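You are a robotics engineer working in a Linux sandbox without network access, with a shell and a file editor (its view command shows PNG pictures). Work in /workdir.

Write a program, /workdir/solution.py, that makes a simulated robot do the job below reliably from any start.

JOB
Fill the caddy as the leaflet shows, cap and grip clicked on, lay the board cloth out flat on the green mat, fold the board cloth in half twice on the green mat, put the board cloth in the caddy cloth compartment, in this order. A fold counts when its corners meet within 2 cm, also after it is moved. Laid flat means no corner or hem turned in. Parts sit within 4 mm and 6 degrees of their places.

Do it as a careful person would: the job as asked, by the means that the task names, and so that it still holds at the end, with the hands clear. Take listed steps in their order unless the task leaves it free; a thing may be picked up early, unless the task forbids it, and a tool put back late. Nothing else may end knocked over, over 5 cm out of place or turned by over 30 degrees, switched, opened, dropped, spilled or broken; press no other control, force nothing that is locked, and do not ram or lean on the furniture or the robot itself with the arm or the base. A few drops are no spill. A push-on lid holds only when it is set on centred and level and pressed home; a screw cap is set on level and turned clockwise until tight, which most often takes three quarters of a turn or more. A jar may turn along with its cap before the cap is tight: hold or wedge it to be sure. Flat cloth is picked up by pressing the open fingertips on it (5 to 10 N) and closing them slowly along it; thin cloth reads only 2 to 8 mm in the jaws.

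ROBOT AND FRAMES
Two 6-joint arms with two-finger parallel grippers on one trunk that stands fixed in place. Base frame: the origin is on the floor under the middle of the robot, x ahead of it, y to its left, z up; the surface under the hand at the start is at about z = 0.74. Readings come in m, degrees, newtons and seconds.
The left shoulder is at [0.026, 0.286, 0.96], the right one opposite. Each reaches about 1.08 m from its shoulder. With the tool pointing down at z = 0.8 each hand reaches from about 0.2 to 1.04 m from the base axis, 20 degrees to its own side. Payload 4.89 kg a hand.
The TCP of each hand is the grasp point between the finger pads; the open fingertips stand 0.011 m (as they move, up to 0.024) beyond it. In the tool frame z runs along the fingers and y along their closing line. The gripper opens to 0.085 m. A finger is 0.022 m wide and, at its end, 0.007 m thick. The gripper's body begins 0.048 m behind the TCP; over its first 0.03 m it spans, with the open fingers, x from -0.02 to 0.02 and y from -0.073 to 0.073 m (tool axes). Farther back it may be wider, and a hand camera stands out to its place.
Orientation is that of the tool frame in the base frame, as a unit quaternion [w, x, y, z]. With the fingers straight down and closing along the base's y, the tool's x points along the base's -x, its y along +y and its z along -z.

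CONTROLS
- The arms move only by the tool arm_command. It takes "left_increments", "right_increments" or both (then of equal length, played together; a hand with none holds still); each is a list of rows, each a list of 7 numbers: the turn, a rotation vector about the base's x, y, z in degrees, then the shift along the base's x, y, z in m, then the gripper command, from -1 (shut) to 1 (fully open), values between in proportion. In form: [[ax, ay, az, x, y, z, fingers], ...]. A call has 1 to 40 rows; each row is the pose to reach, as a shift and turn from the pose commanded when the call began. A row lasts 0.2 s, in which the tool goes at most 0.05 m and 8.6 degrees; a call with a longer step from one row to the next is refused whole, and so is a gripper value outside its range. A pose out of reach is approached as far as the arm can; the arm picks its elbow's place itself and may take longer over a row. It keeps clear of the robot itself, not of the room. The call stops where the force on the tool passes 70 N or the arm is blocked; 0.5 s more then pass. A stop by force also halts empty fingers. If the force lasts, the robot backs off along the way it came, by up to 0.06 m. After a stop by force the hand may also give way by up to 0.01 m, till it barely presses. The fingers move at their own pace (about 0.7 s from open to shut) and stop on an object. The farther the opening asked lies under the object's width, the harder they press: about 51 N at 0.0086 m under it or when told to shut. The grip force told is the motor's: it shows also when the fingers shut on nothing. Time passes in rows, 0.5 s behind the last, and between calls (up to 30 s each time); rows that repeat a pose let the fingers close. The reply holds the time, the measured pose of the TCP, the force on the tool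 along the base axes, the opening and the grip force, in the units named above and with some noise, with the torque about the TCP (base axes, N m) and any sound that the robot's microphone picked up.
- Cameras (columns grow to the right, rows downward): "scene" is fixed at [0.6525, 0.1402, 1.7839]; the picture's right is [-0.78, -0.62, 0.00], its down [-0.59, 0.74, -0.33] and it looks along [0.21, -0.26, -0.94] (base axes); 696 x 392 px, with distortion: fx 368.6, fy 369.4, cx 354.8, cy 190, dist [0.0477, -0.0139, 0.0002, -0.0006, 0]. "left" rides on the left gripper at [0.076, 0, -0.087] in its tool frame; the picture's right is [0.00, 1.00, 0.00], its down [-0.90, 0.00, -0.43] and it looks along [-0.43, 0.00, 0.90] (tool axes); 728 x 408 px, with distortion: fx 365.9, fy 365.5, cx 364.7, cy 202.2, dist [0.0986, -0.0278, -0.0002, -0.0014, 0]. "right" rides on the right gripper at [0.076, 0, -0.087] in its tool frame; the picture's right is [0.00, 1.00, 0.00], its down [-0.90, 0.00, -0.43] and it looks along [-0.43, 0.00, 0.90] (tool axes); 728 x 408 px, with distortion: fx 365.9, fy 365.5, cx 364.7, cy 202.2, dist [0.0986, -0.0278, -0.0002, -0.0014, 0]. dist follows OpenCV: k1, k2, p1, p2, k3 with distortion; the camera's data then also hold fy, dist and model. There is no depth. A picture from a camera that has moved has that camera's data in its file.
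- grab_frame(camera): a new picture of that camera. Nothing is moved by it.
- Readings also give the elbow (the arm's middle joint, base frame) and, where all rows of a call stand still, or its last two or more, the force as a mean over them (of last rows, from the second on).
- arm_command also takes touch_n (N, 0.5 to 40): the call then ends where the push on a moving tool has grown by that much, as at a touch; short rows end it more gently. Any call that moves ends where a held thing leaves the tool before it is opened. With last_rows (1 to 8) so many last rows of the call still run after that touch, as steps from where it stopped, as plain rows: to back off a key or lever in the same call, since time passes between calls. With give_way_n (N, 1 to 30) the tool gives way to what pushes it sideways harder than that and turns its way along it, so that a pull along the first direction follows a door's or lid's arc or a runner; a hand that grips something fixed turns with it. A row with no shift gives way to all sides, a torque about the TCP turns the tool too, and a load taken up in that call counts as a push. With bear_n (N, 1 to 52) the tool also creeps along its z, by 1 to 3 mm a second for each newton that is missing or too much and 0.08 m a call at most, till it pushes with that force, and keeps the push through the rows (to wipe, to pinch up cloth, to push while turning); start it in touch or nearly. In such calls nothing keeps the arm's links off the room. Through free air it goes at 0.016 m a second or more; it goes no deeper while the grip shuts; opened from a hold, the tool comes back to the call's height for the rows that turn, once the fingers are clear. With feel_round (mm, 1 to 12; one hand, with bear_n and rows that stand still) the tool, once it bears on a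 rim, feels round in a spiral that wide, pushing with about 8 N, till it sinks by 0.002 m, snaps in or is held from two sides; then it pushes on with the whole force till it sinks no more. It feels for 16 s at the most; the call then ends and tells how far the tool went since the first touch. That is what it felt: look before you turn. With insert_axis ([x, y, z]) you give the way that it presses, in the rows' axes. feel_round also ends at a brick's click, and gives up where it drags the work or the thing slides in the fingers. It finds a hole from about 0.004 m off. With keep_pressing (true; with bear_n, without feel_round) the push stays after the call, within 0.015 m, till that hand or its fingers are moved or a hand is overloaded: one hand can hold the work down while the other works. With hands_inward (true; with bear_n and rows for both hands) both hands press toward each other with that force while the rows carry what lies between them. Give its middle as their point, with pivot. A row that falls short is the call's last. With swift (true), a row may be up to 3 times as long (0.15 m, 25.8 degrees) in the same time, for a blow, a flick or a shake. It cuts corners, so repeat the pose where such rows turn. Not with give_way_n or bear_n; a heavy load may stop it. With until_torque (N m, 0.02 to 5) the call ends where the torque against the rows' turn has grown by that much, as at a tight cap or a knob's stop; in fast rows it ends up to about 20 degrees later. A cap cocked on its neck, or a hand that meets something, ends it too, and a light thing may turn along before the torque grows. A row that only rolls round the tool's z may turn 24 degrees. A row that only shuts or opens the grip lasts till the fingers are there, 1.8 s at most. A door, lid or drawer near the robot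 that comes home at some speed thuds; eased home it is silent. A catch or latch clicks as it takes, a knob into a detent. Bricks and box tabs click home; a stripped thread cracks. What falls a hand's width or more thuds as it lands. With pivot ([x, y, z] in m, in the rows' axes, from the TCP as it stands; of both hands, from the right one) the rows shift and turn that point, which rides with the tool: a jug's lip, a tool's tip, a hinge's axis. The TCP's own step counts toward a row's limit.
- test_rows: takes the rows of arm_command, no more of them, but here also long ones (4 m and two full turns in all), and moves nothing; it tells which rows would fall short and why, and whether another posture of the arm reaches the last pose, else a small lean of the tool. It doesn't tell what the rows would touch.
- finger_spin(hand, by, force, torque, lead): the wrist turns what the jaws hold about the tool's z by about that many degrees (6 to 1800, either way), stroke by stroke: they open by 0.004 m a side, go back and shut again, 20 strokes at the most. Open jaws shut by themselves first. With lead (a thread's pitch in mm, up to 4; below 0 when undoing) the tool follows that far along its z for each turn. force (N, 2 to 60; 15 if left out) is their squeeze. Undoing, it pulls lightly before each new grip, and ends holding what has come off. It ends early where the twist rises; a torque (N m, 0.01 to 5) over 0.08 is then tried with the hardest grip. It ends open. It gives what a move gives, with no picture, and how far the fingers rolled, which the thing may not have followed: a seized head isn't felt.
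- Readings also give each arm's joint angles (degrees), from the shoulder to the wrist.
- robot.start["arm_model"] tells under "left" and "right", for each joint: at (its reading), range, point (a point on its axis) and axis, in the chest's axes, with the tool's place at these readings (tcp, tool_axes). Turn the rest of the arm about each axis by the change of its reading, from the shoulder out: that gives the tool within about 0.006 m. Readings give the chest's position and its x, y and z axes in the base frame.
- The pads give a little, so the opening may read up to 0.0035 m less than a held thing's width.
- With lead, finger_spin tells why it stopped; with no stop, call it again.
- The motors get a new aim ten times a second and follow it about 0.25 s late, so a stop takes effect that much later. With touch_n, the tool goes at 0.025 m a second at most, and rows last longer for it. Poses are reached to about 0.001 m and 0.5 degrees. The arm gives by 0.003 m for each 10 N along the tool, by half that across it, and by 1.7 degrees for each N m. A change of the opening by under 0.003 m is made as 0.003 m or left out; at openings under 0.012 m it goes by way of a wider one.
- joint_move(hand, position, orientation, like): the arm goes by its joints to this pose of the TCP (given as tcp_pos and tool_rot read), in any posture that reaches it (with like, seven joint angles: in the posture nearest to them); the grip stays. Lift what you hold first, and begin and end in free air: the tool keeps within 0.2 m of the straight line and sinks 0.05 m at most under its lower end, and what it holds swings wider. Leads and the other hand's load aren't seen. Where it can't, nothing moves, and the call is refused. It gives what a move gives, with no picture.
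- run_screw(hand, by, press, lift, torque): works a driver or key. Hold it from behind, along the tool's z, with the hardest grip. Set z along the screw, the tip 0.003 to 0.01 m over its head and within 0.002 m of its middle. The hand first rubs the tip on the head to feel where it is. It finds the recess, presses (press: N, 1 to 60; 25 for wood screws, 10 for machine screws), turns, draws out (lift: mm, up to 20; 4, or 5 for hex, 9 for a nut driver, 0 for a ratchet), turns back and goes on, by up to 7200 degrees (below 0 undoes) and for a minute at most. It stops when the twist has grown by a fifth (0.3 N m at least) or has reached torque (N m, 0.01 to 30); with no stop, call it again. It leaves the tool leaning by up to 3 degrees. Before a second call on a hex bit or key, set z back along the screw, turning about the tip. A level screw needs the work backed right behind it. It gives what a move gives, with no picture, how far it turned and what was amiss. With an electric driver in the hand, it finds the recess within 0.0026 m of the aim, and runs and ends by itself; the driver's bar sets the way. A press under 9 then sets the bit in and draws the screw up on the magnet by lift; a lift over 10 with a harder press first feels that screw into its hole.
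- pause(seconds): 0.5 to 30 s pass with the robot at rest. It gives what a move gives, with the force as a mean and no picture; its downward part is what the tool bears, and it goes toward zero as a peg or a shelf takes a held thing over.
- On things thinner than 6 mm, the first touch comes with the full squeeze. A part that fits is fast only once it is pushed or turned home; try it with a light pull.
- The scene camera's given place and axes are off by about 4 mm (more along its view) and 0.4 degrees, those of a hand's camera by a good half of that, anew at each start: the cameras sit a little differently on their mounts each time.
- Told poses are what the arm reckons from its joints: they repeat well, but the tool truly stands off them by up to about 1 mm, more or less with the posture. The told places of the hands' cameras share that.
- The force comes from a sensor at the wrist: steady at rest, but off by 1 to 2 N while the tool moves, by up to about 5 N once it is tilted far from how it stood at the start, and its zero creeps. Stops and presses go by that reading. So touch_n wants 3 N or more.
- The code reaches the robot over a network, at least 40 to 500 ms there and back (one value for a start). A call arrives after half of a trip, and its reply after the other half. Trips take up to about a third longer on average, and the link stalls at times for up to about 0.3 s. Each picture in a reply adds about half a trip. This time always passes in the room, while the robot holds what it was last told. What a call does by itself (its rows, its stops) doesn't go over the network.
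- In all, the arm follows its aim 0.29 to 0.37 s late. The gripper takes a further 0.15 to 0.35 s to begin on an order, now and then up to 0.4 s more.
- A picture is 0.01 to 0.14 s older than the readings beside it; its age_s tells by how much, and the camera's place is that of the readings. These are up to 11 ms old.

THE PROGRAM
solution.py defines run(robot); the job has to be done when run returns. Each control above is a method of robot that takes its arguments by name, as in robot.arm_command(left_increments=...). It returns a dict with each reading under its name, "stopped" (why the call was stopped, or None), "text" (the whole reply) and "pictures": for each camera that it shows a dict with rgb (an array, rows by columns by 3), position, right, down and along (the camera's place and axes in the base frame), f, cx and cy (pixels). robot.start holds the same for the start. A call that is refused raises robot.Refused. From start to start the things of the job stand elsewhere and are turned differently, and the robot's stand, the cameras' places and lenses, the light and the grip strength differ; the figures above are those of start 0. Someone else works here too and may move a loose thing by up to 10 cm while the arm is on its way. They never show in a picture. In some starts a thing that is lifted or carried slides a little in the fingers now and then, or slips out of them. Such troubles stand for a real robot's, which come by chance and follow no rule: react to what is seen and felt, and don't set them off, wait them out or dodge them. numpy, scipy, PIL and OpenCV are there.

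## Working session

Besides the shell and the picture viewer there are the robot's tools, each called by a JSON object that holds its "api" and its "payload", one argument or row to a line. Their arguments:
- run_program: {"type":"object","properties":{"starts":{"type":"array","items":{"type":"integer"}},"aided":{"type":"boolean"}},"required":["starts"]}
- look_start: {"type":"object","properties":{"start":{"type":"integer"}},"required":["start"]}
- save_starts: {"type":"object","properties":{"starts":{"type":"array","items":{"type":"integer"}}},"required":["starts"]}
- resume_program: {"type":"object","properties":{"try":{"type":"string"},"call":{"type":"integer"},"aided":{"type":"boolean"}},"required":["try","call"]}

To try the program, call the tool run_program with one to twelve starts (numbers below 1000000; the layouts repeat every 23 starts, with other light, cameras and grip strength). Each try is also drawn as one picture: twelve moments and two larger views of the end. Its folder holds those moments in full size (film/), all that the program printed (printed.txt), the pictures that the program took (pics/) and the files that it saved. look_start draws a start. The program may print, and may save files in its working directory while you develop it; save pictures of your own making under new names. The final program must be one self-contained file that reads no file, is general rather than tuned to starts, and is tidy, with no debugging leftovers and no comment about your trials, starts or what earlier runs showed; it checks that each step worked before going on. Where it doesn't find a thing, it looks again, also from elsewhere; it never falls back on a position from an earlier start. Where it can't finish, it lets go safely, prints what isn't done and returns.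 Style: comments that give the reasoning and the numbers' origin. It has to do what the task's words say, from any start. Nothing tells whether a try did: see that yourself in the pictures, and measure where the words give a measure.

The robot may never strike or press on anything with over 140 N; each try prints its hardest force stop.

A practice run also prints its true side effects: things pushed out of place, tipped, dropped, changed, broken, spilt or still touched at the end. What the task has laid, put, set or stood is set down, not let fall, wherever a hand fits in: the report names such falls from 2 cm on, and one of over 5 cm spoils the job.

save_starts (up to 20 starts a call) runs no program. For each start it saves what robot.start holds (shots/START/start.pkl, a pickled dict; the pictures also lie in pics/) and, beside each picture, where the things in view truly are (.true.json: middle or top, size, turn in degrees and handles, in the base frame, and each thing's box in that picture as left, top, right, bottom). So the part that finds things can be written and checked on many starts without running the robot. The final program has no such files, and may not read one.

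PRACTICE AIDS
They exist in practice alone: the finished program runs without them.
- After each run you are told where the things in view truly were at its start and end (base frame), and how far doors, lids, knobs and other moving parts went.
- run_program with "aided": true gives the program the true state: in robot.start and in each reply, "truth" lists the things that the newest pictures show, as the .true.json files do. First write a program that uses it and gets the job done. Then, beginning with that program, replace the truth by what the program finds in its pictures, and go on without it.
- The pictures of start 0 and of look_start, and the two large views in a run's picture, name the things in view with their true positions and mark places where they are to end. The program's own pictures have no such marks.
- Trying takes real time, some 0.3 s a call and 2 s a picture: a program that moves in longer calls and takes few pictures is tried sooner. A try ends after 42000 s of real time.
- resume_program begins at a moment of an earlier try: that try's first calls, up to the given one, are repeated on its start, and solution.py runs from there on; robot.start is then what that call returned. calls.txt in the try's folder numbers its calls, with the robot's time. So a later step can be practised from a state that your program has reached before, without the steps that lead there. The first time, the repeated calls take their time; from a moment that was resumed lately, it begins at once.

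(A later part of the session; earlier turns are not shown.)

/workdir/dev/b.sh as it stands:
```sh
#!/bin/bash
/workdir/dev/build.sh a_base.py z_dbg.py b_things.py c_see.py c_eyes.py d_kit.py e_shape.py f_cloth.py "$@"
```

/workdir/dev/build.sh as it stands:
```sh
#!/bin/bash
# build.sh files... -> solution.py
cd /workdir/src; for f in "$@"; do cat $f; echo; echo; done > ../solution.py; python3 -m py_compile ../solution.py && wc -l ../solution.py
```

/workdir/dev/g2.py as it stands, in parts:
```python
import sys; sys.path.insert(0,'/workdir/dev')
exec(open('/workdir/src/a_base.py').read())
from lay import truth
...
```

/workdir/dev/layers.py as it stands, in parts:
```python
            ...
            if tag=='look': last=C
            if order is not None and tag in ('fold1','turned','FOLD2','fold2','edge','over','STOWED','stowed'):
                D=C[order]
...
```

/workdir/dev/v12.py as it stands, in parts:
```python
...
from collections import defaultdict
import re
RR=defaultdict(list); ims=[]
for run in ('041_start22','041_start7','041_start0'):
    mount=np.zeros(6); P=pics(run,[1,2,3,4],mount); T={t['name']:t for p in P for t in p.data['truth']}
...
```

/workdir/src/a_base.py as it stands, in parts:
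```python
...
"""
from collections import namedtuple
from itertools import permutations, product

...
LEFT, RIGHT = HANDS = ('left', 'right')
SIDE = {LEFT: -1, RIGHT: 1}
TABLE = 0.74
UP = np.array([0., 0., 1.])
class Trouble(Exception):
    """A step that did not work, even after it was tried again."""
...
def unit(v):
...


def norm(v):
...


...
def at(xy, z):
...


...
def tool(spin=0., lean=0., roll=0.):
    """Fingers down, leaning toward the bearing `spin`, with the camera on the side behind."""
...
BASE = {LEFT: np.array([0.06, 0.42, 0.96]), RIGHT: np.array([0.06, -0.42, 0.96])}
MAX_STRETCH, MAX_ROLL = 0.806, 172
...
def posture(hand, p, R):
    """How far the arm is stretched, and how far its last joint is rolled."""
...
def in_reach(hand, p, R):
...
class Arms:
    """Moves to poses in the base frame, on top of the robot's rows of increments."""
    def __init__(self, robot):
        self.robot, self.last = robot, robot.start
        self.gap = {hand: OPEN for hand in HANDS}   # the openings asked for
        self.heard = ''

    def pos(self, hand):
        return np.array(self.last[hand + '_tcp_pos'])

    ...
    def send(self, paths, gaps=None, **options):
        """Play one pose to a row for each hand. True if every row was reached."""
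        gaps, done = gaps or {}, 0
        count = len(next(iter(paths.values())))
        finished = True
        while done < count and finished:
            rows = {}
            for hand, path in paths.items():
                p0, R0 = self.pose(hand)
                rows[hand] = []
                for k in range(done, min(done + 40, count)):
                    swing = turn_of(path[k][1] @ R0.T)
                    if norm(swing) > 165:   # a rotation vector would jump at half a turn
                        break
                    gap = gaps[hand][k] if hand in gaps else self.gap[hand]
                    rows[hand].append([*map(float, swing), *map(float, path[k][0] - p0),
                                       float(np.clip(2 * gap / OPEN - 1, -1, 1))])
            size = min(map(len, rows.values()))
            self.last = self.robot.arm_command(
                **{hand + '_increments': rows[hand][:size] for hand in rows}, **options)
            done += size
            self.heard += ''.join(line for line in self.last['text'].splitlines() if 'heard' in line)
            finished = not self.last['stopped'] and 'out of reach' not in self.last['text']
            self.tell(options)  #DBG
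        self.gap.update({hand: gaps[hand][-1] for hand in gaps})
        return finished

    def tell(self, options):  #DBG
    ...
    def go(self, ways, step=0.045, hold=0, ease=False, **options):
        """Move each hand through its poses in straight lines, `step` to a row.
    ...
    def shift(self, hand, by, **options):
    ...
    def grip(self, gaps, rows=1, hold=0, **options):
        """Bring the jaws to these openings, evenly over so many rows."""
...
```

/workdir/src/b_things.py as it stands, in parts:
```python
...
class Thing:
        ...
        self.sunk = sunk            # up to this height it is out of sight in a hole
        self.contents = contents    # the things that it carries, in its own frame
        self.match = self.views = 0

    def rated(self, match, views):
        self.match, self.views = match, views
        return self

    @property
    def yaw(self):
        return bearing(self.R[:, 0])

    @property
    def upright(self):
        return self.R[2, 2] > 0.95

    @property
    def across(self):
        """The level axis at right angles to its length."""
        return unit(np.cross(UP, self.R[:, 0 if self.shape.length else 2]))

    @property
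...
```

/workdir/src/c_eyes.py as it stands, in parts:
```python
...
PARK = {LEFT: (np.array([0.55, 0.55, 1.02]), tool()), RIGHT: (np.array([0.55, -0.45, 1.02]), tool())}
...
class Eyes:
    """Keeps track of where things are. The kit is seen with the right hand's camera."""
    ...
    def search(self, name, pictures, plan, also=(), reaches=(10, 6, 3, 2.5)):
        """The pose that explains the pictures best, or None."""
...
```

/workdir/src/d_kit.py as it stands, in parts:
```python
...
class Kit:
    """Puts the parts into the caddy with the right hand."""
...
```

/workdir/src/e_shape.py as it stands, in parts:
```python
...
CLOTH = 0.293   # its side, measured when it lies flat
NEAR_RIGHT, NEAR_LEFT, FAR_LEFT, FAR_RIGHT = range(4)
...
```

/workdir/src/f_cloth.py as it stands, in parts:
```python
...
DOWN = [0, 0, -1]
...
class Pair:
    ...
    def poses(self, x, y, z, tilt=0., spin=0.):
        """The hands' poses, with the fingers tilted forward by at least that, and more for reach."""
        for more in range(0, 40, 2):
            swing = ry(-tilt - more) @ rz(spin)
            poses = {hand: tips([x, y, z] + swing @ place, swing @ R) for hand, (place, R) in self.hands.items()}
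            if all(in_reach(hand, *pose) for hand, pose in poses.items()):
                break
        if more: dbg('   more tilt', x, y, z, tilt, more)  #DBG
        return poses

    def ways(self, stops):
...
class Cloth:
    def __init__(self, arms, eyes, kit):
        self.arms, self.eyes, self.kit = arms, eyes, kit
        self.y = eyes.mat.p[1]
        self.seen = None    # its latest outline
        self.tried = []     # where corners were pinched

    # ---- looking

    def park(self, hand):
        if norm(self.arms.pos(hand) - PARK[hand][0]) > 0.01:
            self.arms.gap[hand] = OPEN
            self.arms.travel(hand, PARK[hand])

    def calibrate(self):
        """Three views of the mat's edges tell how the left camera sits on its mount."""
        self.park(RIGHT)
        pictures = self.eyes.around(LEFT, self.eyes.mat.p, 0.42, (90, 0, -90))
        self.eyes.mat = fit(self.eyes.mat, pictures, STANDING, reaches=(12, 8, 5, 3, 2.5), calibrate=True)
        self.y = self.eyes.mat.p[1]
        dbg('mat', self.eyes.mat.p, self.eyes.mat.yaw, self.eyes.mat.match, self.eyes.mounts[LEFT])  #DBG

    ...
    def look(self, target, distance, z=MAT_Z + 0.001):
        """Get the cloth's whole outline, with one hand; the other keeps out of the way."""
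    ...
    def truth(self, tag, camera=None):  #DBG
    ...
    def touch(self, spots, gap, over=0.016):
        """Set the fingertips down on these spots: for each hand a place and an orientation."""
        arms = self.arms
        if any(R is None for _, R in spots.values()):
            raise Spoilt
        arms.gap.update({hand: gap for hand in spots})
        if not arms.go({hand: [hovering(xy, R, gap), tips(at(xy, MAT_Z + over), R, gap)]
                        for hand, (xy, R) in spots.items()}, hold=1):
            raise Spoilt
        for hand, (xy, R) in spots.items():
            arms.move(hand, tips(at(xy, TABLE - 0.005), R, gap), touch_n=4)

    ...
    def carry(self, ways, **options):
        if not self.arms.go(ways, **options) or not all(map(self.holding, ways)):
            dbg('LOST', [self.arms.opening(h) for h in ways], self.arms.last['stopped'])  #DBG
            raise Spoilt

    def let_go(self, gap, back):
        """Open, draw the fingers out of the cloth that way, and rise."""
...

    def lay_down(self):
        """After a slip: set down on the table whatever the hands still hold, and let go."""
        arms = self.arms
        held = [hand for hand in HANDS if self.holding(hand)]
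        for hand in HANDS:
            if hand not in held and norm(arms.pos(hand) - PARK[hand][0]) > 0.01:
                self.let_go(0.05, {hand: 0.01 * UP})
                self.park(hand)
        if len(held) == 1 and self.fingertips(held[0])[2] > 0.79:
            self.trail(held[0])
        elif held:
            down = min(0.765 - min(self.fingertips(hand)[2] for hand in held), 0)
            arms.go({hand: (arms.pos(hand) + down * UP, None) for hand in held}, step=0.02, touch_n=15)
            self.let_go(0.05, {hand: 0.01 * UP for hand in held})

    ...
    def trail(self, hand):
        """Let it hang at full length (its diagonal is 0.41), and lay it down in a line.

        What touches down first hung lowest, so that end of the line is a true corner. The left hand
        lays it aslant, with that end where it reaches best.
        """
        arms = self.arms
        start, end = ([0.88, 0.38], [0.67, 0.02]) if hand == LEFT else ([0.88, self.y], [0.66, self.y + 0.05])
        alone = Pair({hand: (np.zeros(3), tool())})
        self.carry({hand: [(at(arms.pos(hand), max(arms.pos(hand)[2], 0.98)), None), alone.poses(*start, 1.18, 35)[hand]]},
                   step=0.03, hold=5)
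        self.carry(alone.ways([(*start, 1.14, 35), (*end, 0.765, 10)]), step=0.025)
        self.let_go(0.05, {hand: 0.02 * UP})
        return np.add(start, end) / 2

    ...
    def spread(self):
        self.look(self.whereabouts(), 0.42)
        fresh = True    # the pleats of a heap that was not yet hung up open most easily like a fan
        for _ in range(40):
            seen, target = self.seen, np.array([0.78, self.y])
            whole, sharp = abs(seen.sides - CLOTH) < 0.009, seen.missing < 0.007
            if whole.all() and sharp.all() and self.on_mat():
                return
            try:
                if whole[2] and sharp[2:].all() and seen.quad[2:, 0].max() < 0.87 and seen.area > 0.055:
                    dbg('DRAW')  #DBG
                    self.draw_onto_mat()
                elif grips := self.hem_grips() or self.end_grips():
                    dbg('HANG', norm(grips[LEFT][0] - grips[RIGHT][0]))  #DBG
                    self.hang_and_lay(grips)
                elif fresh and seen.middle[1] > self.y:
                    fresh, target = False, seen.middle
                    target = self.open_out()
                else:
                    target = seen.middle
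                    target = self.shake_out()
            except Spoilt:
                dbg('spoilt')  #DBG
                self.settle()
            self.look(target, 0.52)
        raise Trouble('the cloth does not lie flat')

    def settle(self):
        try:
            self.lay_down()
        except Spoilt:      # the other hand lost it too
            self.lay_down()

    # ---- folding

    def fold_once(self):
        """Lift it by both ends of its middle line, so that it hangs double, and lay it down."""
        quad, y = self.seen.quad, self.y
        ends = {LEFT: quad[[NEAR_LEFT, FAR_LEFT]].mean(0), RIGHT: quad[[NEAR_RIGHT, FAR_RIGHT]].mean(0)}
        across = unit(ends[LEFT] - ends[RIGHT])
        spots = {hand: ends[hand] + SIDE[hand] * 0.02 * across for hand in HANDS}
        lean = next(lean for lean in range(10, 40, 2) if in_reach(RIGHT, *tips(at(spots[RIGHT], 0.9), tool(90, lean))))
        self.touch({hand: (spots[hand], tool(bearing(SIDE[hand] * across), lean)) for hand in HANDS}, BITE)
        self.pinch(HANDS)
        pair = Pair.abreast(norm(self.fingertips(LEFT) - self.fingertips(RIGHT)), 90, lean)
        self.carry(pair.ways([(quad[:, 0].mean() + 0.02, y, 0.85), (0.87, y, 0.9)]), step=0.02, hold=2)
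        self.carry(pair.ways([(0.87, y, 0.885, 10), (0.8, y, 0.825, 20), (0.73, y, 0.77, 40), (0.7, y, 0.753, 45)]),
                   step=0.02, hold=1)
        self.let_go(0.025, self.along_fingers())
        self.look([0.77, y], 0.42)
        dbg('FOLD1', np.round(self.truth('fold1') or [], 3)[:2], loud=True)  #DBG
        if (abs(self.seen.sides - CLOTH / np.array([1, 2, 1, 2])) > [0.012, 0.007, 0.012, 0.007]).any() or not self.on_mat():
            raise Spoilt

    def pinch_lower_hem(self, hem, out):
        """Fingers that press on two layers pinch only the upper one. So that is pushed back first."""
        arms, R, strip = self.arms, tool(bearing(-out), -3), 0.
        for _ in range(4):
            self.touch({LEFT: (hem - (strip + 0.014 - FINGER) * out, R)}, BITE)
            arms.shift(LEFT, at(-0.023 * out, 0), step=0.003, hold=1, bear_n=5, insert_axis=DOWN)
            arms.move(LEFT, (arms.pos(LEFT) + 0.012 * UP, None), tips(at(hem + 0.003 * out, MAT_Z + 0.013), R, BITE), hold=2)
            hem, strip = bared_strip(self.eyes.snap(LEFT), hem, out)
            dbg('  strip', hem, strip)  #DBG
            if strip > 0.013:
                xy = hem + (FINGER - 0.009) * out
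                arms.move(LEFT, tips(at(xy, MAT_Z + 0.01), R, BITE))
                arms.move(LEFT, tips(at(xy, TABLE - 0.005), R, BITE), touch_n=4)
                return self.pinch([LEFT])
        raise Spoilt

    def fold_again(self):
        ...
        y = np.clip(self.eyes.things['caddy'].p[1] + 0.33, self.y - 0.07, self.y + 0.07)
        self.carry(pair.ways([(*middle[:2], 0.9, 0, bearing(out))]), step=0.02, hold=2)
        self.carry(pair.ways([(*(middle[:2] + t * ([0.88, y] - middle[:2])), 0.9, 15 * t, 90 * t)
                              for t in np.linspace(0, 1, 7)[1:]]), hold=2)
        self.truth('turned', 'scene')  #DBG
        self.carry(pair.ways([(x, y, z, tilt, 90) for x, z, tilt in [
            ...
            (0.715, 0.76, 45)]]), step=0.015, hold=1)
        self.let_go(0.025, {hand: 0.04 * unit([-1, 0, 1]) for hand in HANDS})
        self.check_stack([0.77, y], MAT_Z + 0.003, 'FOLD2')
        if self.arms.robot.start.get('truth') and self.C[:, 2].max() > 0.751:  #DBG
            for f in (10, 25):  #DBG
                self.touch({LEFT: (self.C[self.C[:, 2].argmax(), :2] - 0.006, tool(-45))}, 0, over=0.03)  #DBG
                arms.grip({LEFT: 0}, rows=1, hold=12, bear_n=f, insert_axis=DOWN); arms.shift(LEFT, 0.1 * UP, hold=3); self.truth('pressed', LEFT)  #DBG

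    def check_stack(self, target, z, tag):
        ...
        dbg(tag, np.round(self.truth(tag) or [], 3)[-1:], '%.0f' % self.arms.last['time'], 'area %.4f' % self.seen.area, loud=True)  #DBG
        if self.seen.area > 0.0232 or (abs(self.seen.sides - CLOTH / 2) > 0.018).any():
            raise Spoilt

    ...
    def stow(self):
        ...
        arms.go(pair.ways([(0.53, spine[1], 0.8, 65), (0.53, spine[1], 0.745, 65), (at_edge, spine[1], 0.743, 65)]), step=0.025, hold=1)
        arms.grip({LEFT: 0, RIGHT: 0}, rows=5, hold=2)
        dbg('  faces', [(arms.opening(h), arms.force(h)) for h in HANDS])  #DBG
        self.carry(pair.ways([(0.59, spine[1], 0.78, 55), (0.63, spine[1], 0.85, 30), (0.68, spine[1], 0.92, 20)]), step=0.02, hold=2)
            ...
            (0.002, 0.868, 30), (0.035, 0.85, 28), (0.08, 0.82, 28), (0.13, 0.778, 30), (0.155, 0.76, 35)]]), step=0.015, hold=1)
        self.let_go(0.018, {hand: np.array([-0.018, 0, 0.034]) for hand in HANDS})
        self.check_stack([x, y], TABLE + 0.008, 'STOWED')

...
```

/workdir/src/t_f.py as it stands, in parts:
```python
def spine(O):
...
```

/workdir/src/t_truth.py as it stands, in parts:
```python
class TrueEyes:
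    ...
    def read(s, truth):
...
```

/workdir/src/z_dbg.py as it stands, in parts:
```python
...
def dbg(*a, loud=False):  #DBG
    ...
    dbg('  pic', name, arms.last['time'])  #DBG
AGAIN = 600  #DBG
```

```bash
cd /workdir && cp -r src dev/src_076 && python3 - <<'EOF'
import re
def sub(f,a,b):
    s=open(f).read(); assert s.count(a)==1,(f,a,s.count(a)); open(f,'w').write(s.replace(a,b))
f='src/a_base.py'
sub(f,"""        self.heard = ''

    def pos""","""        self.heard = ''
        self.rest = {}      # the rows that a stop has left over

    def pos""")
sub(f,"""            done += size
""","""            stop = re.search(r'row (\\d+)', self.last['stopped'] or '')
            done += int(stop[1]) - 1 if stop else size
""")
sub(f,"""        self.gap.update({hand: gaps[hand][-1] for hand in gaps})
""","""        self.gap.update({hand: gaps[hand][-1] for hand in gaps})
        self.rest = {hand: path[done:] for hand, path in paths.items()}
""")
sub(f,"from collections import namedtuple\n","import re\nfrom collections import namedtuple\n")
f='src/f_cloth.py'
sub(f,"if all(in_reach(hand, *pose) for hand, pose in poses.items()):","if all(posture(hand, *pose)[0] < MAX_STRETCH for hand, pose in poses.items()):")
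sub(f,"""        if not self.arms.go(ways, **options) or not all(map(self.holding, ways)):
            dbg('LOST'""","""        arms = self.arms
        done = arms.go(ways, **options)
        for _ in range(3):      # a wad that gives in the jaws stops the move too
            if 'left the tool' in (arms.last['stopped'] or '') and all(map(self.holding, ways)):
                done = arms.send(arms.rest)
        if not done or not all(map(self.holding, ways)):
            dbg('LOST'""")
sub(f,"""        self.carry({hand: [(at(arms.pos(hand), max(arms.pos(hand)[2], 0.98)), None), alone.poses(*start, 1.18, 35)[hand]]},
                   step=0.03, hold=5)
""","""        p = arms.pos(hand)
        above = at(p + 0.05 * unit(BASE[hand] - p), max(p[2], 0.98))    # the reach is shorter up there
        self.carry({hand: [(above, None), alone.poses(*start, 1.18, 35)[hand]]}, step=0.03, hold=5)
""")
sub(f,"""        try:
            self.lay_down()
        except Spoilt:      # the other hand lost it too
            self.lay_down()
""","""        try:
            self.lay_down(trailing=True)
        except Spoilt:      # the other hand lost it too
            self.lay_down(trailing=False)
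""")
sub(f,"def lay_down(self):","def lay_down(self, trailing):")
sub(f,"if len(held) == 1 and self.fingertips","if trailing and len(held) == 1 and self.fingertips")
sub(f,"arms.shift(LEFT, at(-0.023 * out, 0), step=0.003","arms.shift(LEFT, at((0.8 * strip - 0.028) * out, 0), step=0.003")
sub(f,"""        if self.arms.robot.start.get('truth') and self.C[:, 2].max() > 0.751:  #DBG
            for f in (10, 25):  #DBG
                self.touch({LEFT: (self.C[self.C[:, 2].argmax(), :2] - 0.006, tool(-45))}, 0, over=0.03)  #DBG
                arms.grip({LEFT: 0}, rows=1, hold=12, bear_n=f, insert_axis=DOWN); arms.shift(LEFT, 0.1 * UP, hold=3); self.truth('pressed', LEFT)  #DBG
""","""
    def views(self, corner, tag):  #DBG
        c = self.seen.quad[corner]; s = 1 if corner == FAR_LEFT else -1  #DBG
        hand = RIGHT if norm(self.arms.pos(LEFT) - PARK[LEFT][0]) < 0.01 else LEFT  #DBG
        for name, off in (('out', [0.05, 0.06 * s]), ('in', [-0.2, -0.02 * s])):  #DBG
            self.eyes.look(hand, at(c + off, TABLE), SIDE[hand] * 90, 0.28); dbg('VIEW', tag, name, corner, self.seen.quad.round(4).tolist()); self.truth('view')  #DBG
""")
sub(f,"""        if self.seen.area > 0.0232""","""        self.views(FAR_LEFT, tag)  #DBG
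        if self.seen.area > 0.0232""")
sub(f,"""        if (abs(self.seen.sides - CLOTH / np.array""","""        self.views(FAR_LEFT, 'FOLD1'); self.views(FAR_RIGHT, 'FOLD1')  #DBG
        if (abs(self.seen.sides - CLOTH / np.array""")
sub(f,"""        self.let_go(0.025, {hand: 0.04 * unit([-1, 0, 1])""","""        self.truth('laid', 'scene')  #DBG
        self.let_go(0.025, {hand: 0.04 * unit([-1, 0, 1])""")
sub(f,"""        arms.grip({LEFT: 0, RIGHT: 0}, rows=5, hold=2)
""","""        loose = int(arms.robot.start['pictures']['left']['f'] * 10) % 3 > 0; dbg('LOOSE', loose, loud=True)  #DBG
        if loose:
            arms.grip({LEFT: 0.013, RIGHT: 0.013}, rows=4, hold=1)
            arms.go(pair.ways([(at_edge + 0.006, spine[1], 0.758, 35)]), step=0.01, hold=1)
        arms.grip({LEFT: 0, RIGHT: 0}, rows=5, hold=2)
        self.truth('faces', 'scene')  #DBG
""")
sub(f,"""        self.let_go(0.018, {hand: np.array""","""        self.truth('inlaid', 'scene')  #DBG
        self.let_go(0.018, {hand: np.array""")
sub(f,"""            seen, target = self.seen, np.array([0.78, self.y])
""","""            seen, target = self.seen, np.array([0.78, self.y])
            if self.arms.last['time'] > CAP: raise Trouble('time cap')  #DBG
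""")
sub('src/z_dbg.py',"AGAIN = 600  #DBG","AGAIN, CAP = 0, 1100  #DBG")
open('src/g_run.py','w').write('''# ---------------------------------------------------------------- the job

def run(robot):
    arms = Arms(robot)
    eyes = Eyes(arms)
    kit = Kit(arms, eyes)
    cloth = Cloth(arms, eyes, kit)
    steps = [('filling the caddy', kit, [eyes.survey, kit.fill]),
             ('spreading, folding and stowing the cloth', cloth, [kit.park_caddy, cloth.put_away])]
    for name, worker, actions in steps:
        try:
            for action in actions:
                action()
            dbg('DONE', name, '%.0f' % arms.last['time'], loud=True)  #DBG
            pickle.dump(dict(things=[(k, t.name, t.p, t.R, [(c.name, c.p, c.R, c.sunk) for c in t.contents]) for k, t in eyes.things.items()], mounts=eyes.mounts, mat=eyes.mat.p, fixed=eyes.fixed), open('eyes.pkl', 'wb'))  #DBG
        except (Trouble, robot.Refused) as trouble:
            print(f'Not done: {name}, because {trouble}.')
            break
    arms.go(PARK)
''')
sub(f,"""        self.y = eyes.mat.p[1]
        self.seen""","""        self.seen""")
sub(f,"""        self.y = self.eyes.mat.p[1]
""","")
sub(f,"""    # ---- looking
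""","""    @property
    def y(self):
        return self.eyes.mat.p[1]

    # ---- looking
""")
EOF
sed -i "s/('fold1','turned','FOLD2','fold2','edge','over','STOWED','stowed')/('fold1','turned','laid','FOLD2','fold2','edge','faces','over','inlaid','STOWED','stowed')/" dev/layers.py; dev/b.sh g_run.py
```

```text
2084 ../solution.py
```

{"api": "run_program", "payload": {
  "starts": [37,43,29,35,28,45,39,40,42,44,30,34],
  "aided": true
}}

```text
start 37: the program ran to its end; ended at 1151 s after 529 calls; force stops 0; side effects: none; picture: runs/077_start37/film.png
truly, at the start (base frame, m): kit caddy middle [0.879, -0.101, 0.76], turned 162.0 degrees; kit pen middle [0.945, -0.428, 0.812], turned -90.0 degrees; kit pen middle [0.945, -0.336, 0.812], turned -90.0 degrees; kit pen middle [0.945, -0.474, 0.812], turned -90.0 degrees; kit pen middle [0.945, -0.382, 0.812], turned -90.0 degrees; cleaner bottle middle [0.699, -0.504, 0.798], turned -116.0 degrees; eraser pad middle [0.641, -0.366, 0.751], turned 87.0 degrees; spray cap middle [1.026, -0.375, 0.755], turned 13.0 degrees; eraser grip middle [0.819, -0.423, 0.751], turned 100.0 degrees; board cloth middle [0.777, 0.317, 0.756], its own corners [[0.678, 0.297, 0.741], [0.766, 0.324, 0.741], [0.863, 0.415, 0.742], [0.778, 0.241, 0.743]], 28% lying open; green mat top [0.835, 0.108, 0.742], turned -90.0 degrees; caddy cloth compartment top [0.896, -0.052, 0.746], turned 162.0 degrees
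truly, at the end (base frame, m): kit caddy middle [0.754, -0.292, 0.758], turned -90.0 degrees; kit pen middle [0.888, -0.209, 0.812], turned 29.0 degrees; kit pen middle [0.888, -0.245, 0.812], turned 38.0 degrees; kit pen middle [0.888, -0.281, 0.812], turned 23.0 degrees; kit pen middle [0.889, -0.318, 0.812], turned 20.0 degrees; cleaner bottle middle [0.859, -0.366, 0.803], turned 19.0 degrees; eraser pad middle [0.835, -0.259, 0.782], turned -90.0 degrees; spray cap middle [0.859, -0.366, 0.851], turned 138.0 degrees; eraser grip middle [0.835, -0.259, 0.797], turned -90.0 degrees; board cloth middle [0.659, 0.101, 0.732], its own corners [[0.791, -0.049, 0.743], [0.797, 0.248, 0.743], [0.57, 0.247, 0.667], [0.571, -0.045, 0.678]], 76% lying open; green mat top [0.835, 0.108, 0.742], turned -90.0 degrees; caddy cloth compartment top [0.702, -0.292, 0.744], turned -90.0 degrees
DONE filling the caddy 305
Not done: spreading, folding and stowing the cloth, because time cap.

start 43: the program ran to its end; ended at 934 s after 449 calls; force stops 0; side effects: none; picture: runs/077_start43/film.png
truly, at the start (base frame, m): kit caddy middle [0.876, -0.032, 0.76], turned -152.0 degrees; kit pen middle [0.945, -0.428, 0.812], turned -90.0 degrees; kit pen middle [0.945, -0.336, 0.812], turned -90.0 degrees; kit pen middle [0.945, -0.474, 0.812], turned -90.0 degrees; kit pen middle [0.945, -0.382, 0.812], turned -90.0 degrees; cleaner bottle middle [1.022, -0.536, 0.798], turned -98.0 degrees; eraser pad middle [0.681, -0.345, 0.751], turned 91.0 degrees; spray cap middle [0.875, -0.475, 0.755], turned 24.0 degrees; eraser grip middle [0.797, -0.384, 0.751], turned 154.0 degrees; board cloth middle [0.835, 0.378, 0.76], its own corners [[0.767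, 0.287, 0.741], [0.861, 0.357, 0.741], [0.846, 0.514, 0.741], [0.879, 0.317, 0.75]], 21% lying open; green mat top [0.835, 0.108, 0.742], turned -90.0 degrees; caddy cloth compartment top [0.852, 0.015, 0.747], turned -152.0 degrees
truly, at the end (base frame, m): kit caddy middle [0.755, -0.287, 0.758], turned -90.0 degrees; kit pen middle [0.888, -0.204, 0.812], turned 8.0 degrees; kit pen middle [0.889, -0.24, 0.812], turned 35.0 degrees; kit pen middle [0.889, -0.276, 0.812], turned 0.0 degrees; kit pen middle [0.889, -0.313, 0.812], turned -10.0 degrees; cleaner bottle middle [0.86, -0.36, 0.803], turned -4.0 degrees; eraser pad middle [0.836, -0.252, 0.782], turned 90.0 degrees; spray cap middle [0.86, -0.36, 0.851], turned 108.0 degrees; eraser grip middle [0.836, -0.252, 0.797], turned -90.0 degrees; board cloth middle [0.694, -0.28, 0.748], its own corners [[0.758, -0.21, 0.759], [0.757, -0.2, 0.748], [0.751, -0.2, 0.745], [0.759, -0.211, 0.759]], 27% lying open; green mat top [0.835, 0.108, 0.742], turned -90.0 degrees; caddy cloth compartment top [0.703, -0.287, 0.744], turned -90.0 degrees
DONE filling the caddy 292
FLAT 707
FOLD1 [0.005 0.012]
FOLD2 [0.013] 837 area 0.0219
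EDGE [0.025] [[0.564, -0.168], [0.554, -0.024]]
LOOSE True
STOWED [0.02] 926 area 0.0224
DONE spreading, folding and stowing the cloth 930

start 29: the program ran to its end; ended at 776 s after 323 calls; force stops 0; side effects: none; picture: runs/077_start29/film.png
truly, at the start (base frame, m): kit caddy middle [0.814, -0.053, 0.76], turned -120.0 degrees; kit pen middle [0.945, -0.428, 0.812], turned -90.0 degrees; kit pen middle [0.945, -0.336, 0.812], turned -90.0 degrees; kit pen middle [0.945, -0.474, 0.812], turned -90.0 degrees; kit pen middle [0.945, -0.382, 0.812], turned -90.0 degrees; cleaner bottle middle [1.032, -0.283, 0.798], turned 111.0 degrees; eraser pad middle [1.009, -0.597, 0.751], turned -135.0 degrees; spray cap middle [0.739, -0.352, 0.755], turned 40.0 degrees; eraser grip middle [0.786, -0.541, 0.751], turned -32.0 degrees; board cloth middle [0.824, 0.338, 0.76], its own corners [[0.771, 0.249, 0.744], [0.809, 0.329, 0.741], [0.829, 0.483, 0.741], [0.876, 0.272, 0.745]], 20% lying open; green mat top [0.835, 0.108, 0.742], turned -90.0 degrees; caddy cloth compartment top [0.769, -0.026, 0.746], turned -120.0 degrees
truly, at the end (base frame, m): kit caddy middle [0.754, -0.301, 0.758], turned -90.0 degrees; kit pen middle [0.889, -0.219, 0.812], turned -13.0 degrees; kit pen middle [0.889, -0.255, 0.812], turned 40.0 degrees; kit pen middle [0.889, -0.291, 0.812], turned -1.0 degrees; kit pen middle [0.888, -0.327, 0.812], turned -8.0 degrees; cleaner bottle middle [0.86, -0.375, 0.803], turned 145.0 degrees; eraser pad middle [0.837, -0.266, 0.782], turned -90.0 degrees; spray cap middle [0.86, -0.375, 0.851], turned 82.0 degrees; eraser grip middle [0.837, -0.266, 0.797], turned 90.0 degrees; board cloth middle [0.698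, -0.297, 0.748], its own corners [[0.748, -0.215, 0.754], [0.762, -0.23, 0.745], [0.769, -0.224, 0.747], [0.771, -0.225, 0.752]], 28% lying open; green mat top [0.835, 0.108, 0.742], turned -90.0 degrees; caddy cloth compartment top [0.702, -0.301, 0.744], turned -90.0 degrees
DONE filling the caddy 365
FLAT 552
FOLD1 [0.006 0.008]
FOLD2 [0.013] 675 area 0.0221
EDGE [0.016] [[0.567, -0.16], [0.556, -0.015]]
LOOSE True
STOWED [0.025] 765 area 0.0228
DONE spreading, folding and stowing the cloth 771

start 35: the program ran to its end; ended at 1278 s after 545 calls; force stops 0; side effects: none; picture: runs/077_start35/film.png
truly, at the start (base frame, m): kit caddy middle [0.853, -0.157, 0.76], turned 156.0 degrees; kit pen middle [0.945, -0.478, 0.812], turned -90.0 degrees; kit pen middle [0.945, -0.386, 0.812], turned -90.0 degrees; kit pen middle [0.945, -0.524, 0.812], turned -90.0 degrees; kit pen middle [0.945, -0.432, 0.812], turned -90.0 degrees; cleaner bottle middle [1.102, -0.404, 0.798], turned 13.0 degrees; eraser pad middle [0.718, -0.5, 0.751], turned -18.0 degrees; spray cap middle [0.838, -0.606, 0.755], turned 59.0 degrees; eraser grip middle [0.686, -0.398, 0.751], turned -14.0 degrees; board cloth middle [0.832, 0.259, 0.759], its own corners [[0.74, 0.218, 0.743], [0.835, 0.244, 0.741], [0.939, 0.362, 0.741], [0.846, 0.171, 0.755]], 21% lying open; green mat top [0.835, 0.058, 0.742], turned -90.0 degrees; caddy cloth compartment top [0.874, -0.11, 0.746], turned 156.0 degrees
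truly, at the end (base frame, m): kit caddy middle [0.756, -0.3, 0.758], turned -91.0 degrees; kit pen middle [0.891, -0.219, 0.812], turned 40.0 degrees; kit pen middle [0.891, -0.255, 0.812], turned 36.0 degrees; kit pen middle [0.891, -0.292, 0.812], turned 25.0 degrees; kit pen middle [0.89, -0.327, 0.812], turned 18.0 degrees; cleaner bottle middle [0.859, -0.374, 0.803], turned 139.0 degrees; eraser pad middle [0.839, -0.268, 0.782], turned 89.0 degrees; spray cap middle [0.859, -0.374, 0.851], turned -162.0 degrees; eraser grip middle [0.839, -0.268, 0.797], turned 89.0 degrees; board cloth middle [0.698, -0.292, 0.748], its own corners [[0.765, -0.211, 0.746], [0.755, -0.244, 0.749], [0.763, -0.227, 0.749], [0.758, -0.21, 0.745]], 27% lying open; green mat top [0.835, 0.058, 0.742], turned -90.0 degrees; caddy cloth compartment top [0.704, -0.299, 0.744], turned -91.0 degrees
DONE filling the caddy 273
FLAT 512
FOLD1 [0.004 0.005]
FOLD2 [0.018] 622 area 0.0228
EDGE [0.013] [[0.552, -0.177], [0.56, -0.051]]
LOOSE True
STOWED [0.063] 711 area 0.0212
SPOILT
FLAT 1074
FOLD1 [0.002 0.004]
FOLD2 [0.009] 1184 area 0.0221
EDGE [0.026] [[0.573, -0.181], [0.555, -0.036]]
LOOSE True
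STOWED [0.035] 1268 area 0.0229
DONE spreading, folding and stowing the cloth 1273

start 28: the program ran to its end; ended at 709 s after 339 calls; force stops 0; side effects: none; picture: runs/077_start28/film.png
truly, at the start (base frame, m): kit caddy middle [0.852, -0.216, 0.759], turned 103.0 degrees; kit pen middle [0.945, -0.528, 0.812], turned -90.0 degrees; kit pen middle [0.945, -0.436, 0.812], turned -90.0 degrees; kit pen middle [0.945, -0.574, 0.812], turned -90.0 degrees; kit pen middle [0.945, -0.482, 0.812], turned -90.0 degrees; cleaner bottle middle [0.652, -0.519, 0.798], turned 86.0 degrees; eraser pad middle [0.814, -0.468, 0.751], turned 1.0 degrees; spray cap middle [0.998, -0.539, 0.755], turned -129.0 degrees; eraser grip middle [0.866, -0.66, 0.751], turned -68.0 degrees; board cloth middle [0.836, 0.192, 0.763], its own corners [[0.731, 0.125, 0.745], [0.826, 0.184, 0.741], [0.894, 0.309, 0.743], [0.846, 0.125, 0.743]], 22% lying open; green mat top [0.835, 0.008, 0.742], turned -90.0 degrees; caddy cloth compartment top [0.903, -0.204, 0.746], turned 103.0 degrees
truly, at the end (base frame, m): kit caddy middle [0.755, -0.3, 0.758], turned -90.0 degrees; kit pen middle [0.89, -0.218, 0.812], turned 84.0 degrees; kit pen middle [0.889, -0.254, 0.812], turned 74.0 degrees; kit pen middle [0.89, -0.29, 0.812], turned 32.0 degrees; kit pen middle [0.89, -0.326, 0.812], turned 21.0 degrees; cleaner bottle middle [0.859, -0.375, 0.803], turned -76.0 degrees; eraser pad middle [0.837, -0.267, 0.782], turned -91.0 degrees; spray cap middle [0.859, -0.375, 0.851], turned 62.0 degrees; eraser grip middle [0.837, -0.267, 0.797], turned 89.0 degrees; board cloth middle [0.702, -0.301, 0.75], its own corners [[0.775, -0.226, 0.747], [0.775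, -0.226, 0.745], [0.767, -0.258, 0.747], [0.768, -0.234, 0.751]], 25% lying open; green mat top [0.835, 0.008, 0.742], turned -90.0 degrees; caddy cloth compartment top [0.703, -0.3, 0.744], turned -90.0 degrees
boxed in cap
DONE filling the caddy 274
FLAT 503
FOLD1 [0.003 0.004]
FOLD2 [0.038] 612 area 0.0220
EDGE [0.026] [[0.566, -0.168], [0.565, -0.029]]
LOOSE True
STOWED [0.033] 700 area 0.0219
DONE spreading, folding and stowing the cloth 705

start 45: the program ran to its end; ended at 1110 s after 450 calls; force stops 0; side effects: none; picture: runs/077_start45/film.png
truly, at the start (base frame, m): kit caddy middle [0.828, -0.1, 0.76], turned -70.0 degrees; kit pen middle [0.945, -0.428, 0.812], turned -90.0 degrees; kit pen middle [0.945, -0.336, 0.812], turned -90.0 degrees; kit pen middle [0.945, -0.474, 0.812], turned -90.0 degrees; kit pen middle [0.945, -0.382, 0.812], turned -90.0 degrees; cleaner bottle middle [0.842, -0.543, 0.798], turned -91.0 degrees; eraser pad middle [0.645, -0.319, 0.751], turned 151.0 degrees; spray cap middle [0.68, -0.435, 0.755], turned 51.0 degrees; eraser grip middle [0.831, -0.327, 0.751], turned -60.0 degrees; board cloth middle [0.815, 0.403, 0.761], its own corners [[0.741, 0.312, 0.744], [0.815, 0.401, 0.741], [0.82, 0.545, 0.741], [0.841, 0.337, 0.757]], 20% lying open; green mat top [0.835, 0.108, 0.742], turned -90.0 degrees; caddy cloth compartment top [0.779, -0.118, 0.745], turned -70.0 degrees
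truly, at the end (base frame, m): kit caddy middle [0.755, -0.297, 0.758], turned -90.0 degrees; kit pen middle [0.889, -0.215, 0.812], turned 165.0 degrees; kit pen middle [0.889, -0.251, 0.812], turned 51.0 degrees; kit pen middle [0.889, -0.287, 0.812], turned 1.0 degrees; kit pen middle [0.889, -0.323, 0.812], turned -2.0 degrees; cleaner bottle middle [0.861, -0.371, 0.803], turned -78.0 degrees; eraser pad middle [0.838, -0.264, 0.782], turned 90.0 degrees; spray cap middle [0.861, -0.371, 0.851], turned 68.0 degrees; eraser grip middle [0.838, -0.264, 0.797], turned -90.0 degrees; board cloth middle [0.777, 0.163, 0.752], its own corners [[0.852, 0.289, 0.741], [0.842, 0.178, 0.751], [0.643, 0.014, 0.747], [0.826, 0.183, 0.743]], 35% lying open; green mat top [0.835, 0.108, 0.742], turned -90.0 degrees; caddy cloth compartment top [0.703, -0.298, 0.744], turned -90.0 degrees
MOVED cap False
DONE filling the caddy 398
FLAT 700
FOLD1 [0.005 0.008]
SPOILT
Not done: spreading, folding and stowing the cloth, because time cap.

start 39: the program ran to its end; ended at 887 s after 380 calls; force stops 0; side effects: none; picture: runs/077_start39/film.png
truly, at the start (base frame, m): kit caddy middle [0.861, -0.049, 0.76], turned -146.0 degrees; kit pen middle [0.945, -0.428, 0.812], turned -90.0 degrees; kit pen middle [0.945, -0.336, 0.812], turned -90.0 degrees; kit pen middle [0.945, -0.474, 0.812], turned -90.0 degrees; kit pen middle [0.945, -0.382, 0.812], turned -90.0 degrees; cleaner bottle middle [1.096, -0.428, 0.798], turned 85.0 degrees; eraser pad middle [0.708, -0.369, 0.751], turned -89.0 degrees; spray cap middle [1.03, -0.331, 0.755], turned 135.0 degrees; eraser grip middle [0.734, -0.497, 0.751], turned -98.0 degrees; board cloth middle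 [0.871, 0.356, 0.758], its own corners [[0.759, 0.333, 0.741], [0.866, 0.318, 0.742], [0.961, 0.454, 0.743], [0.857, 0.277, 0.741]], 26% lying open; green mat top [0.835, 0.108, 0.742], turned -90.0 degrees; caddy cloth compartment top [0.832, -0.006, 0.747], turned -146.0 degrees
truly, at the end (base frame, m): kit caddy middle [0.753, -0.29, 0.758], turned -90.0 degrees; kit pen middle [0.887, -0.207, 0.812], turned 19.0 degrees; kit pen middle [0.887, -0.243, 0.812], turned 40.0 degrees; kit pen middle [0.887, -0.279, 0.812], turned -1.0 degrees; kit pen middle [0.887, -0.315, 0.812], turned -1.0 degrees; cleaner bottle middle [0.858, -0.363, 0.803], turned 157.0 degrees; eraser pad middle [0.834, -0.256, 0.782], turned -89.0 degrees; spray cap middle [0.858, -0.363, 0.851], turned -158.0 degrees; eraser grip middle [0.834, -0.256, 0.797], turned -90.0 degrees; board cloth middle [0.689, -0.282, 0.749], its own corners [[0.751, -0.2, 0.749], [0.744, -0.201, 0.745], [0.751, -0.214, 0.745], [0.754, -0.216, 0.749]], 26% lying open; green mat top [0.835, 0.108, 0.742], turned -90.0 degrees; caddy cloth compartment top [0.701, -0.29, 0.744], turned -90.0 degrees
DONE filling the caddy 349
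FLAT 666
FOLD1 [0.003 0.005]
FOLD2 [0.026] 785 area 0.0223
EDGE [0.018] [[0.558, -0.167], [0.549, -0.025]]
LOOSE True
STOWED [0.018] 877 area 0.0220
DONE spreading, folding and stowing the cloth 882

start 40: the program ran to its end; ended at 450 s after 231 calls; force stops 0; side effects: none; picture: runs/077_start40/film.png
truly, at the start (base frame, m): kit caddy middle [0.802, -0.192, 0.759], turned -113.0 degrees; kit pen middle [0.945, -0.478, 0.812], turned -90.0 degrees; kit pen middle [0.945, -0.386, 0.812], turned -90.0 degrees; kit pen middle [0.945, -0.524, 0.812], turned -90.0 degrees; kit pen middle [0.945, -0.432, 0.812], turned -90.0 degrees; cleaner bottle middle [0.94, -0.602, 0.798], turned -160.0 degrees; eraser pad middle [0.636, -0.46, 0.751], turned 87.0 degrees; spray cap middle [0.831, -0.431, 0.755], turned -4.0 degrees; eraser grip middle [0.78, -0.587, 0.751], turned 138.0 degrees; board cloth middle [0.86, 0.245, 0.763], its own corners [[0.778, 0.173, 0.745], [0.845, 0.239, 0.741], [0.872, 0.368, 0.742], [0.866, 0.179, 0.743]], 19% lying open; green mat top [0.835, 0.058, 0.742], turned -90.0 degrees; caddy cloth compartment top [0.755, -0.171, 0.745], turned -113.0 degrees
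truly, at the end (base frame, m): kit caddy middle [0.803, -0.192, 0.759], turned -113.0 degrees; kit pen middle [0.78, -0.448, 0.807], turned -127.0 degrees; kit pen middle [0.945, -0.386, 0.812], turned -90.0 degrees; kit pen middle [0.945, -0.524, 0.812], turned -90.0 degrees; kit pen middle [0.945, -0.432, 0.812], turned -90.0 degrees; cleaner bottle middle [0.869, -0.301, 0.803], turned -143.0 degrees; eraser pad middle [0.892, -0.193, 0.784], turned 67.0 degrees; spray cap middle [0.869, -0.302, 0.852], turned 7.0 degrees; eraser grip middle [0.892, -0.193, 0.798], turned -113.0 degrees; board cloth middle [0.86, 0.245, 0.763], its own corners [[0.778, 0.173, 0.745], [0.845, 0.239, 0.741], [0.872, 0.368, 0.742], [0.866, 0.179, 0.743]], 19% lying open; green mat top [0.835, 0.058, 0.742], turned -90.0 degrees; caddy cloth compartment top [0.755, -0.171, 0.745], turned -113.0 degrees
MOVED black pen False
MOVED black pen False
MOVED black pen False
Not done: filling the caddy, because the black pen is not in its place.

start 42: the program ran to its end; ended at 896 s after 380 calls; force stops 0; side effects: none; picture: runs/077_start42/film.png
truly, at the start (base frame, m): kit caddy middle [0.745, -0.111, 0.76], turned -170.0 degrees; kit pen middle [0.945, -0.428, 0.812], turned -90.0 degrees; kit pen middle [0.945, -0.336, 0.812], turned -90.0 degrees; kit pen middle [0.945, -0.474, 0.812], turned -90.0 degrees; kit pen middle [0.945, -0.382, 0.812], turned -90.0 degrees; cleaner bottle middle [0.865, -0.376, 0.798], turned -69.0 degrees; eraser pad middle [1.04, -0.467, 0.751], turned -120.0 degrees; spray cap middle [0.687, -0.394, 0.755], turned 105.0 degrees; eraser grip middle [0.77, -0.488, 0.751], turned 153.0 degrees; board cloth middle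 [0.833, 0.367, 0.76], its own corners [[0.729, 0.318, 0.741], [0.835, 0.364, 0.741], [0.917, 0.474, 0.741], [0.836, 0.306, 0.741]], 22% lying open; green mat top [0.835, 0.108, 0.742], turned -90.0 degrees; caddy cloth compartment top [0.735, -0.06, 0.746], turned -170.0 degrees
truly, at the end (base frame, m): kit caddy middle [0.753, -0.299, 0.758], turned -89.0 degrees; kit pen middle [0.886, -0.215, 0.812], turned 10.0 degrees; kit pen middle [0.887, -0.251, 0.812], turned 40.0 degrees; kit pen middle [0.887, -0.286, 0.812], turned 6.0 degrees; kit pen middle [0.888, -0.323, 0.812], turned -1.0 degrees; cleaner bottle middle [0.858, -0.371, 0.803], turned 27.0 degrees; eraser pad middle [0.834, -0.263, 0.782], turned -89.0 degrees; spray cap middle [0.858, -0.371, 0.851], turned -158.0 degrees; eraser grip middle [0.834, -0.263, 0.797], turned -90.0 degrees; board cloth middle [0.697, -0.301, 0.748], its own corners [[0.767, -0.235, 0.757], [0.765, -0.23, 0.745], [0.769, -0.23, 0.747], [0.765, -0.233, 0.756]], 26% lying open; green mat top [0.835, 0.108, 0.742], turned -90.0 degrees; caddy cloth compartment top [0.701, -0.299, 0.744], turned -89.0 degrees
DONE filling the caddy 340
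FLAT 670
FOLD1 [0.004 0.008]
FOLD2 [0.01] 784 area 0.0223
EDGE [0.012] [[0.564, -0.16], [0.561, -0.013]]
LOOSE True
STOWED [0.013] 886 area 0.0221
DONE spreading, folding and stowing the cloth 892

start 44: the program ran to its end; ended at 416 s after 218 calls; force stops 0; side effects: none; picture: runs/077_start44/film.png
truly, at the start (base frame, m): kit caddy middle [0.804, -0.158, 0.759], turned -97.0 degrees; kit pen middle [0.945, -0.478, 0.812], turned -90.0 degrees; kit pen middle [0.945, -0.386, 0.812], turned -90.0 degrees; kit pen middle [0.945, -0.524, 0.812], turned -90.0 degrees; kit pen middle [0.945, -0.432, 0.812], turned -90.0 degrees; cleaner bottle middle [1.039, -0.176, 0.798], turned 113.0 degrees; eraser pad middle [0.782, -0.405, 0.751], turned 174.0 degrees; spray cap middle [0.745, -0.338, 0.755], turned -43.0 degrees; eraser grip middle [0.836, -0.644, 0.751], turned -23.0 degrees; board cloth middle [0.867, 0.278, 0.762], its own corners [[0.743, 0.261, 0.743], [0.884, 0.273, 0.741], [0.904, 0.383, 0.741], [0.884, 0.178, 0.749]], 21% lying open; green mat top [0.835, 0.058, 0.742], turned -90.0 degrees; caddy cloth compartment top [0.753, -0.151, 0.746], turned -97.0 degrees
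truly, at the end (base frame, m): kit caddy middle [0.783, -0.159, 0.759], turned -98.0 degrees; kit pen middle [0.945, -0.478, 0.812], turned -90.0 degrees; kit pen middle [0.945, -0.386, 0.812], turned -90.0 degrees; kit pen middle [0.945, -0.524, 0.812], turned -90.0 degrees; kit pen middle [0.945, -0.432, 0.812], turned -90.0 degrees; cleaner bottle middle [0.876, -0.25, 0.803], turned 15.0 degrees; eraser pad middle [0.869, -0.137, 0.784], turned -97.0 degrees; spray cap middle [0.78, -0.418, 0.755], turned -60.0 degrees; eraser grip middle [0.869, -0.137, 0.799], turned 83.0 degrees; board cloth middle [0.867, 0.278, 0.762], its own corners [[0.743, 0.261, 0.743], [0.884, 0.273, 0.741], [0.904, 0.383, 0.741], [0.884, 0.178, 0.749]], 21% lying open; green mat top [0.835, 0.058, 0.742], turned -90.0 degrees; caddy cloth compartment top [0.731, -0.152, 0.746], turned -98.0 degrees
NOT IN PLACE bottle
   found bottle [ 1.0331 -0.2498  0.7579] -0.0001
Not done: filling the caddy, because the cap is not in its place.

start 30: the program ran to its end; ended at 306 s after 164 calls; force stops 0; side effects: none; picture: runs/077_start30/film.png
truly, at the start (base frame, m): kit caddy middle [0.852, -0.168, 0.758], turned 89.0 degrees; kit pen middle [0.945, -0.428, 0.812], turned -90.0 degrees; kit pen middle [0.945, -0.336, 0.812], turned -90.0 degrees; kit pen middle [0.945, -0.474, 0.812], turned -90.0 degrees; kit pen middle [0.945, -0.382, 0.812], turned -90.0 degrees; cleaner bottle middle [0.76, -0.556, 0.798], turned 147.0 degrees; eraser pad middle [0.667, -0.383, 0.751], turned -44.0 degrees; spray cap middle [0.872, -0.501, 0.755], turned 79.0 degrees; eraser grip middle [0.817, -0.414, 0.751], turned -89.0 degrees; board cloth middle [0.788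, 0.344, 0.759], its own corners [[0.676, 0.307, 0.741], [0.779, 0.323, 0.741], [0.885, 0.449, 0.741], [0.791, 0.267, 0.744]], 26% lying open; green mat top [0.835, 0.108, 0.742], turned -90.0 degrees; caddy cloth compartment top [0.904, -0.169, 0.744], turned 89.0 degrees
truly, at the end (base frame, m): kit caddy middle [0.852, -0.168, 0.758], turned 89.0 degrees; kit pen middle [0.717, -0.248, 0.812], turned -78.0 degrees; kit pen middle [0.717, -0.212, 0.812], turned -115.0 degrees; kit pen middle [0.774, -0.378, 0.748], turned -127.0 degrees; kit pen middle [0.945, -0.382, 0.812], turned -90.0 degrees; cleaner bottle middle [0.749, -0.092, 0.803], turned -178.0 degrees; eraser pad middle [0.771, -0.2, 0.782], turned -91.0 degrees; spray cap middle [0.749, -0.092, 0.851], turned 109.0 degrees; eraser grip middle [0.771, -0.2, 0.797], turned -91.0 degrees; board cloth middle [0.788, 0.344, 0.759], its own corners [[0.676, 0.307, 0.741], [0.779, 0.323, 0.741], [0.885, 0.449, 0.741], [0.791, 0.267, 0.744]], 26% lying open; green mat top [0.835, 0.108, 0.742], turned -90.0 degrees; caddy cloth compartment top [0.904, -0.168, 0.744], turned 89.0 degrees
SLIPPED red pen 261.9000 [ 0.852  -0.3546  1.0153]
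Not done: filling the caddy, because the red pen is nowhere to be seen.

start 34: the program crashed; ended at 322 s after 157 calls; force stops 0; side effects: none; picture: runs/077_start34/film.png
truly, at the start (base frame, m): kit caddy middle [0.781, -0.127, 0.76], turned 167.0 degrees; kit pen middle [0.945, -0.428, 0.812], turned -90.0 degrees; kit pen middle [0.945, -0.336, 0.812], turned -90.0 degrees; kit pen middle [0.945, -0.474, 0.812], turned -90.0 degrees; kit pen middle [0.945, -0.382, 0.812], turned -90.0 degrees; cleaner bottle middle [0.87, -0.523, 0.798], turned -34.0 degrees; eraser pad middle [0.756, -0.466, 0.751], turned 89.0 degrees; spray cap middle [0.966, -0.162, 0.755], turned -58.0 degrees; eraser grip middle [1.066, -0.376, 0.751], turned -135.0 degrees; board cloth middle [0.834, 0.303, 0.76], its own corners [[0.743, 0.262, 0.743], [0.836, 0.3, 0.741], [0.885, 0.395, 0.749], [0.846, 0.228, 0.743]], 23% lying open; green mat top [0.835, 0.108, 0.742], turned -90.0 degrees; caddy cloth compartment top [0.793, -0.076, 0.746], turned 167.0 degrees
truly, at the end (base frame, m): kit caddy middle [0.781, -0.127, 0.76], turned 167.0 degrees; kit pen middle [0.945, -0.428, 0.812], turned -90.0 degrees; kit pen middle [0.945, -0.336, 0.812], turned -90.0 degrees; kit pen middle [0.945, -0.474, 0.812], turned -90.0 degrees; kit pen middle [0.945, -0.382, 0.812], turned -90.0 degrees; cleaner bottle middle [0.686, -0.214, 0.803], turned 12.0 degrees; eraser pad middle [0.798, -0.214, 0.783], turned 167.0 degrees; spray cap middle [0.773, -0.44, 0.753], turned -17.0 degrees; eraser grip middle [0.798, -0.214, 0.798], turned 167.0 degrees; board cloth middle [0.834, 0.303, 0.76], its own corners [[0.743, 0.262, 0.743], [0.836, 0.3, 0.741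], [0.885, 0.395, 0.749], [0.846, 0.228, 0.743]], 23% lying open; green mat top [0.835, 0.108, 0.742], turned -90.0 degrees; caddy cloth compartment top [0.793, -0.076, 0.746], turned 167.0 degrees
SLIPPED bottle 136.7000 [ 0.8021 -0.5026  0.9355]
   found bottle [ 0.8922 -0.428   0.7584] 0.0005
  CLICK cap False [-0.0009 -0.0001  0.0176]
NOT IN PLACE cap
   found cap [ 0.687  -0.2067  0.8621] 0.9679
SLIPPED cap 288.4000 [ 0.7802 -0.4259  0.7971]
   found cap [ 0.7773 -0.4253  0.7525] 0.0001
SLIPPED cap 317.7000 [ 0.7687 -0.4525  0.961 ]
Not done: filling the caddy, because row 8 steps farther than a row can; nothing moved.
Traceback (most recent call last):
  File "solution.py", line 2082, in run
    arms.go(PARK)
    ~~~~~~~^^^^^^
  File "solution.py", line 258, in go
    return self.send({hand: path + path[-1:] * hold for hand, path in paths.items()}, **options)
           ~~~~~~~~~^^^^^^^^^^^^^^^^^^^^^^^^^^^^^^^^^^^^^^^^^^^^^^^^^^^^^^^^^^^^^^^^^^^^^^^^^^^^
  File "solution.py", line 213, in send
    self.last = self.robot.arm_command(
                ~~~~~~~~~~~~~~~~~~~~~~^
Refused: row 10 steps farther than a row can; nothing moved
```

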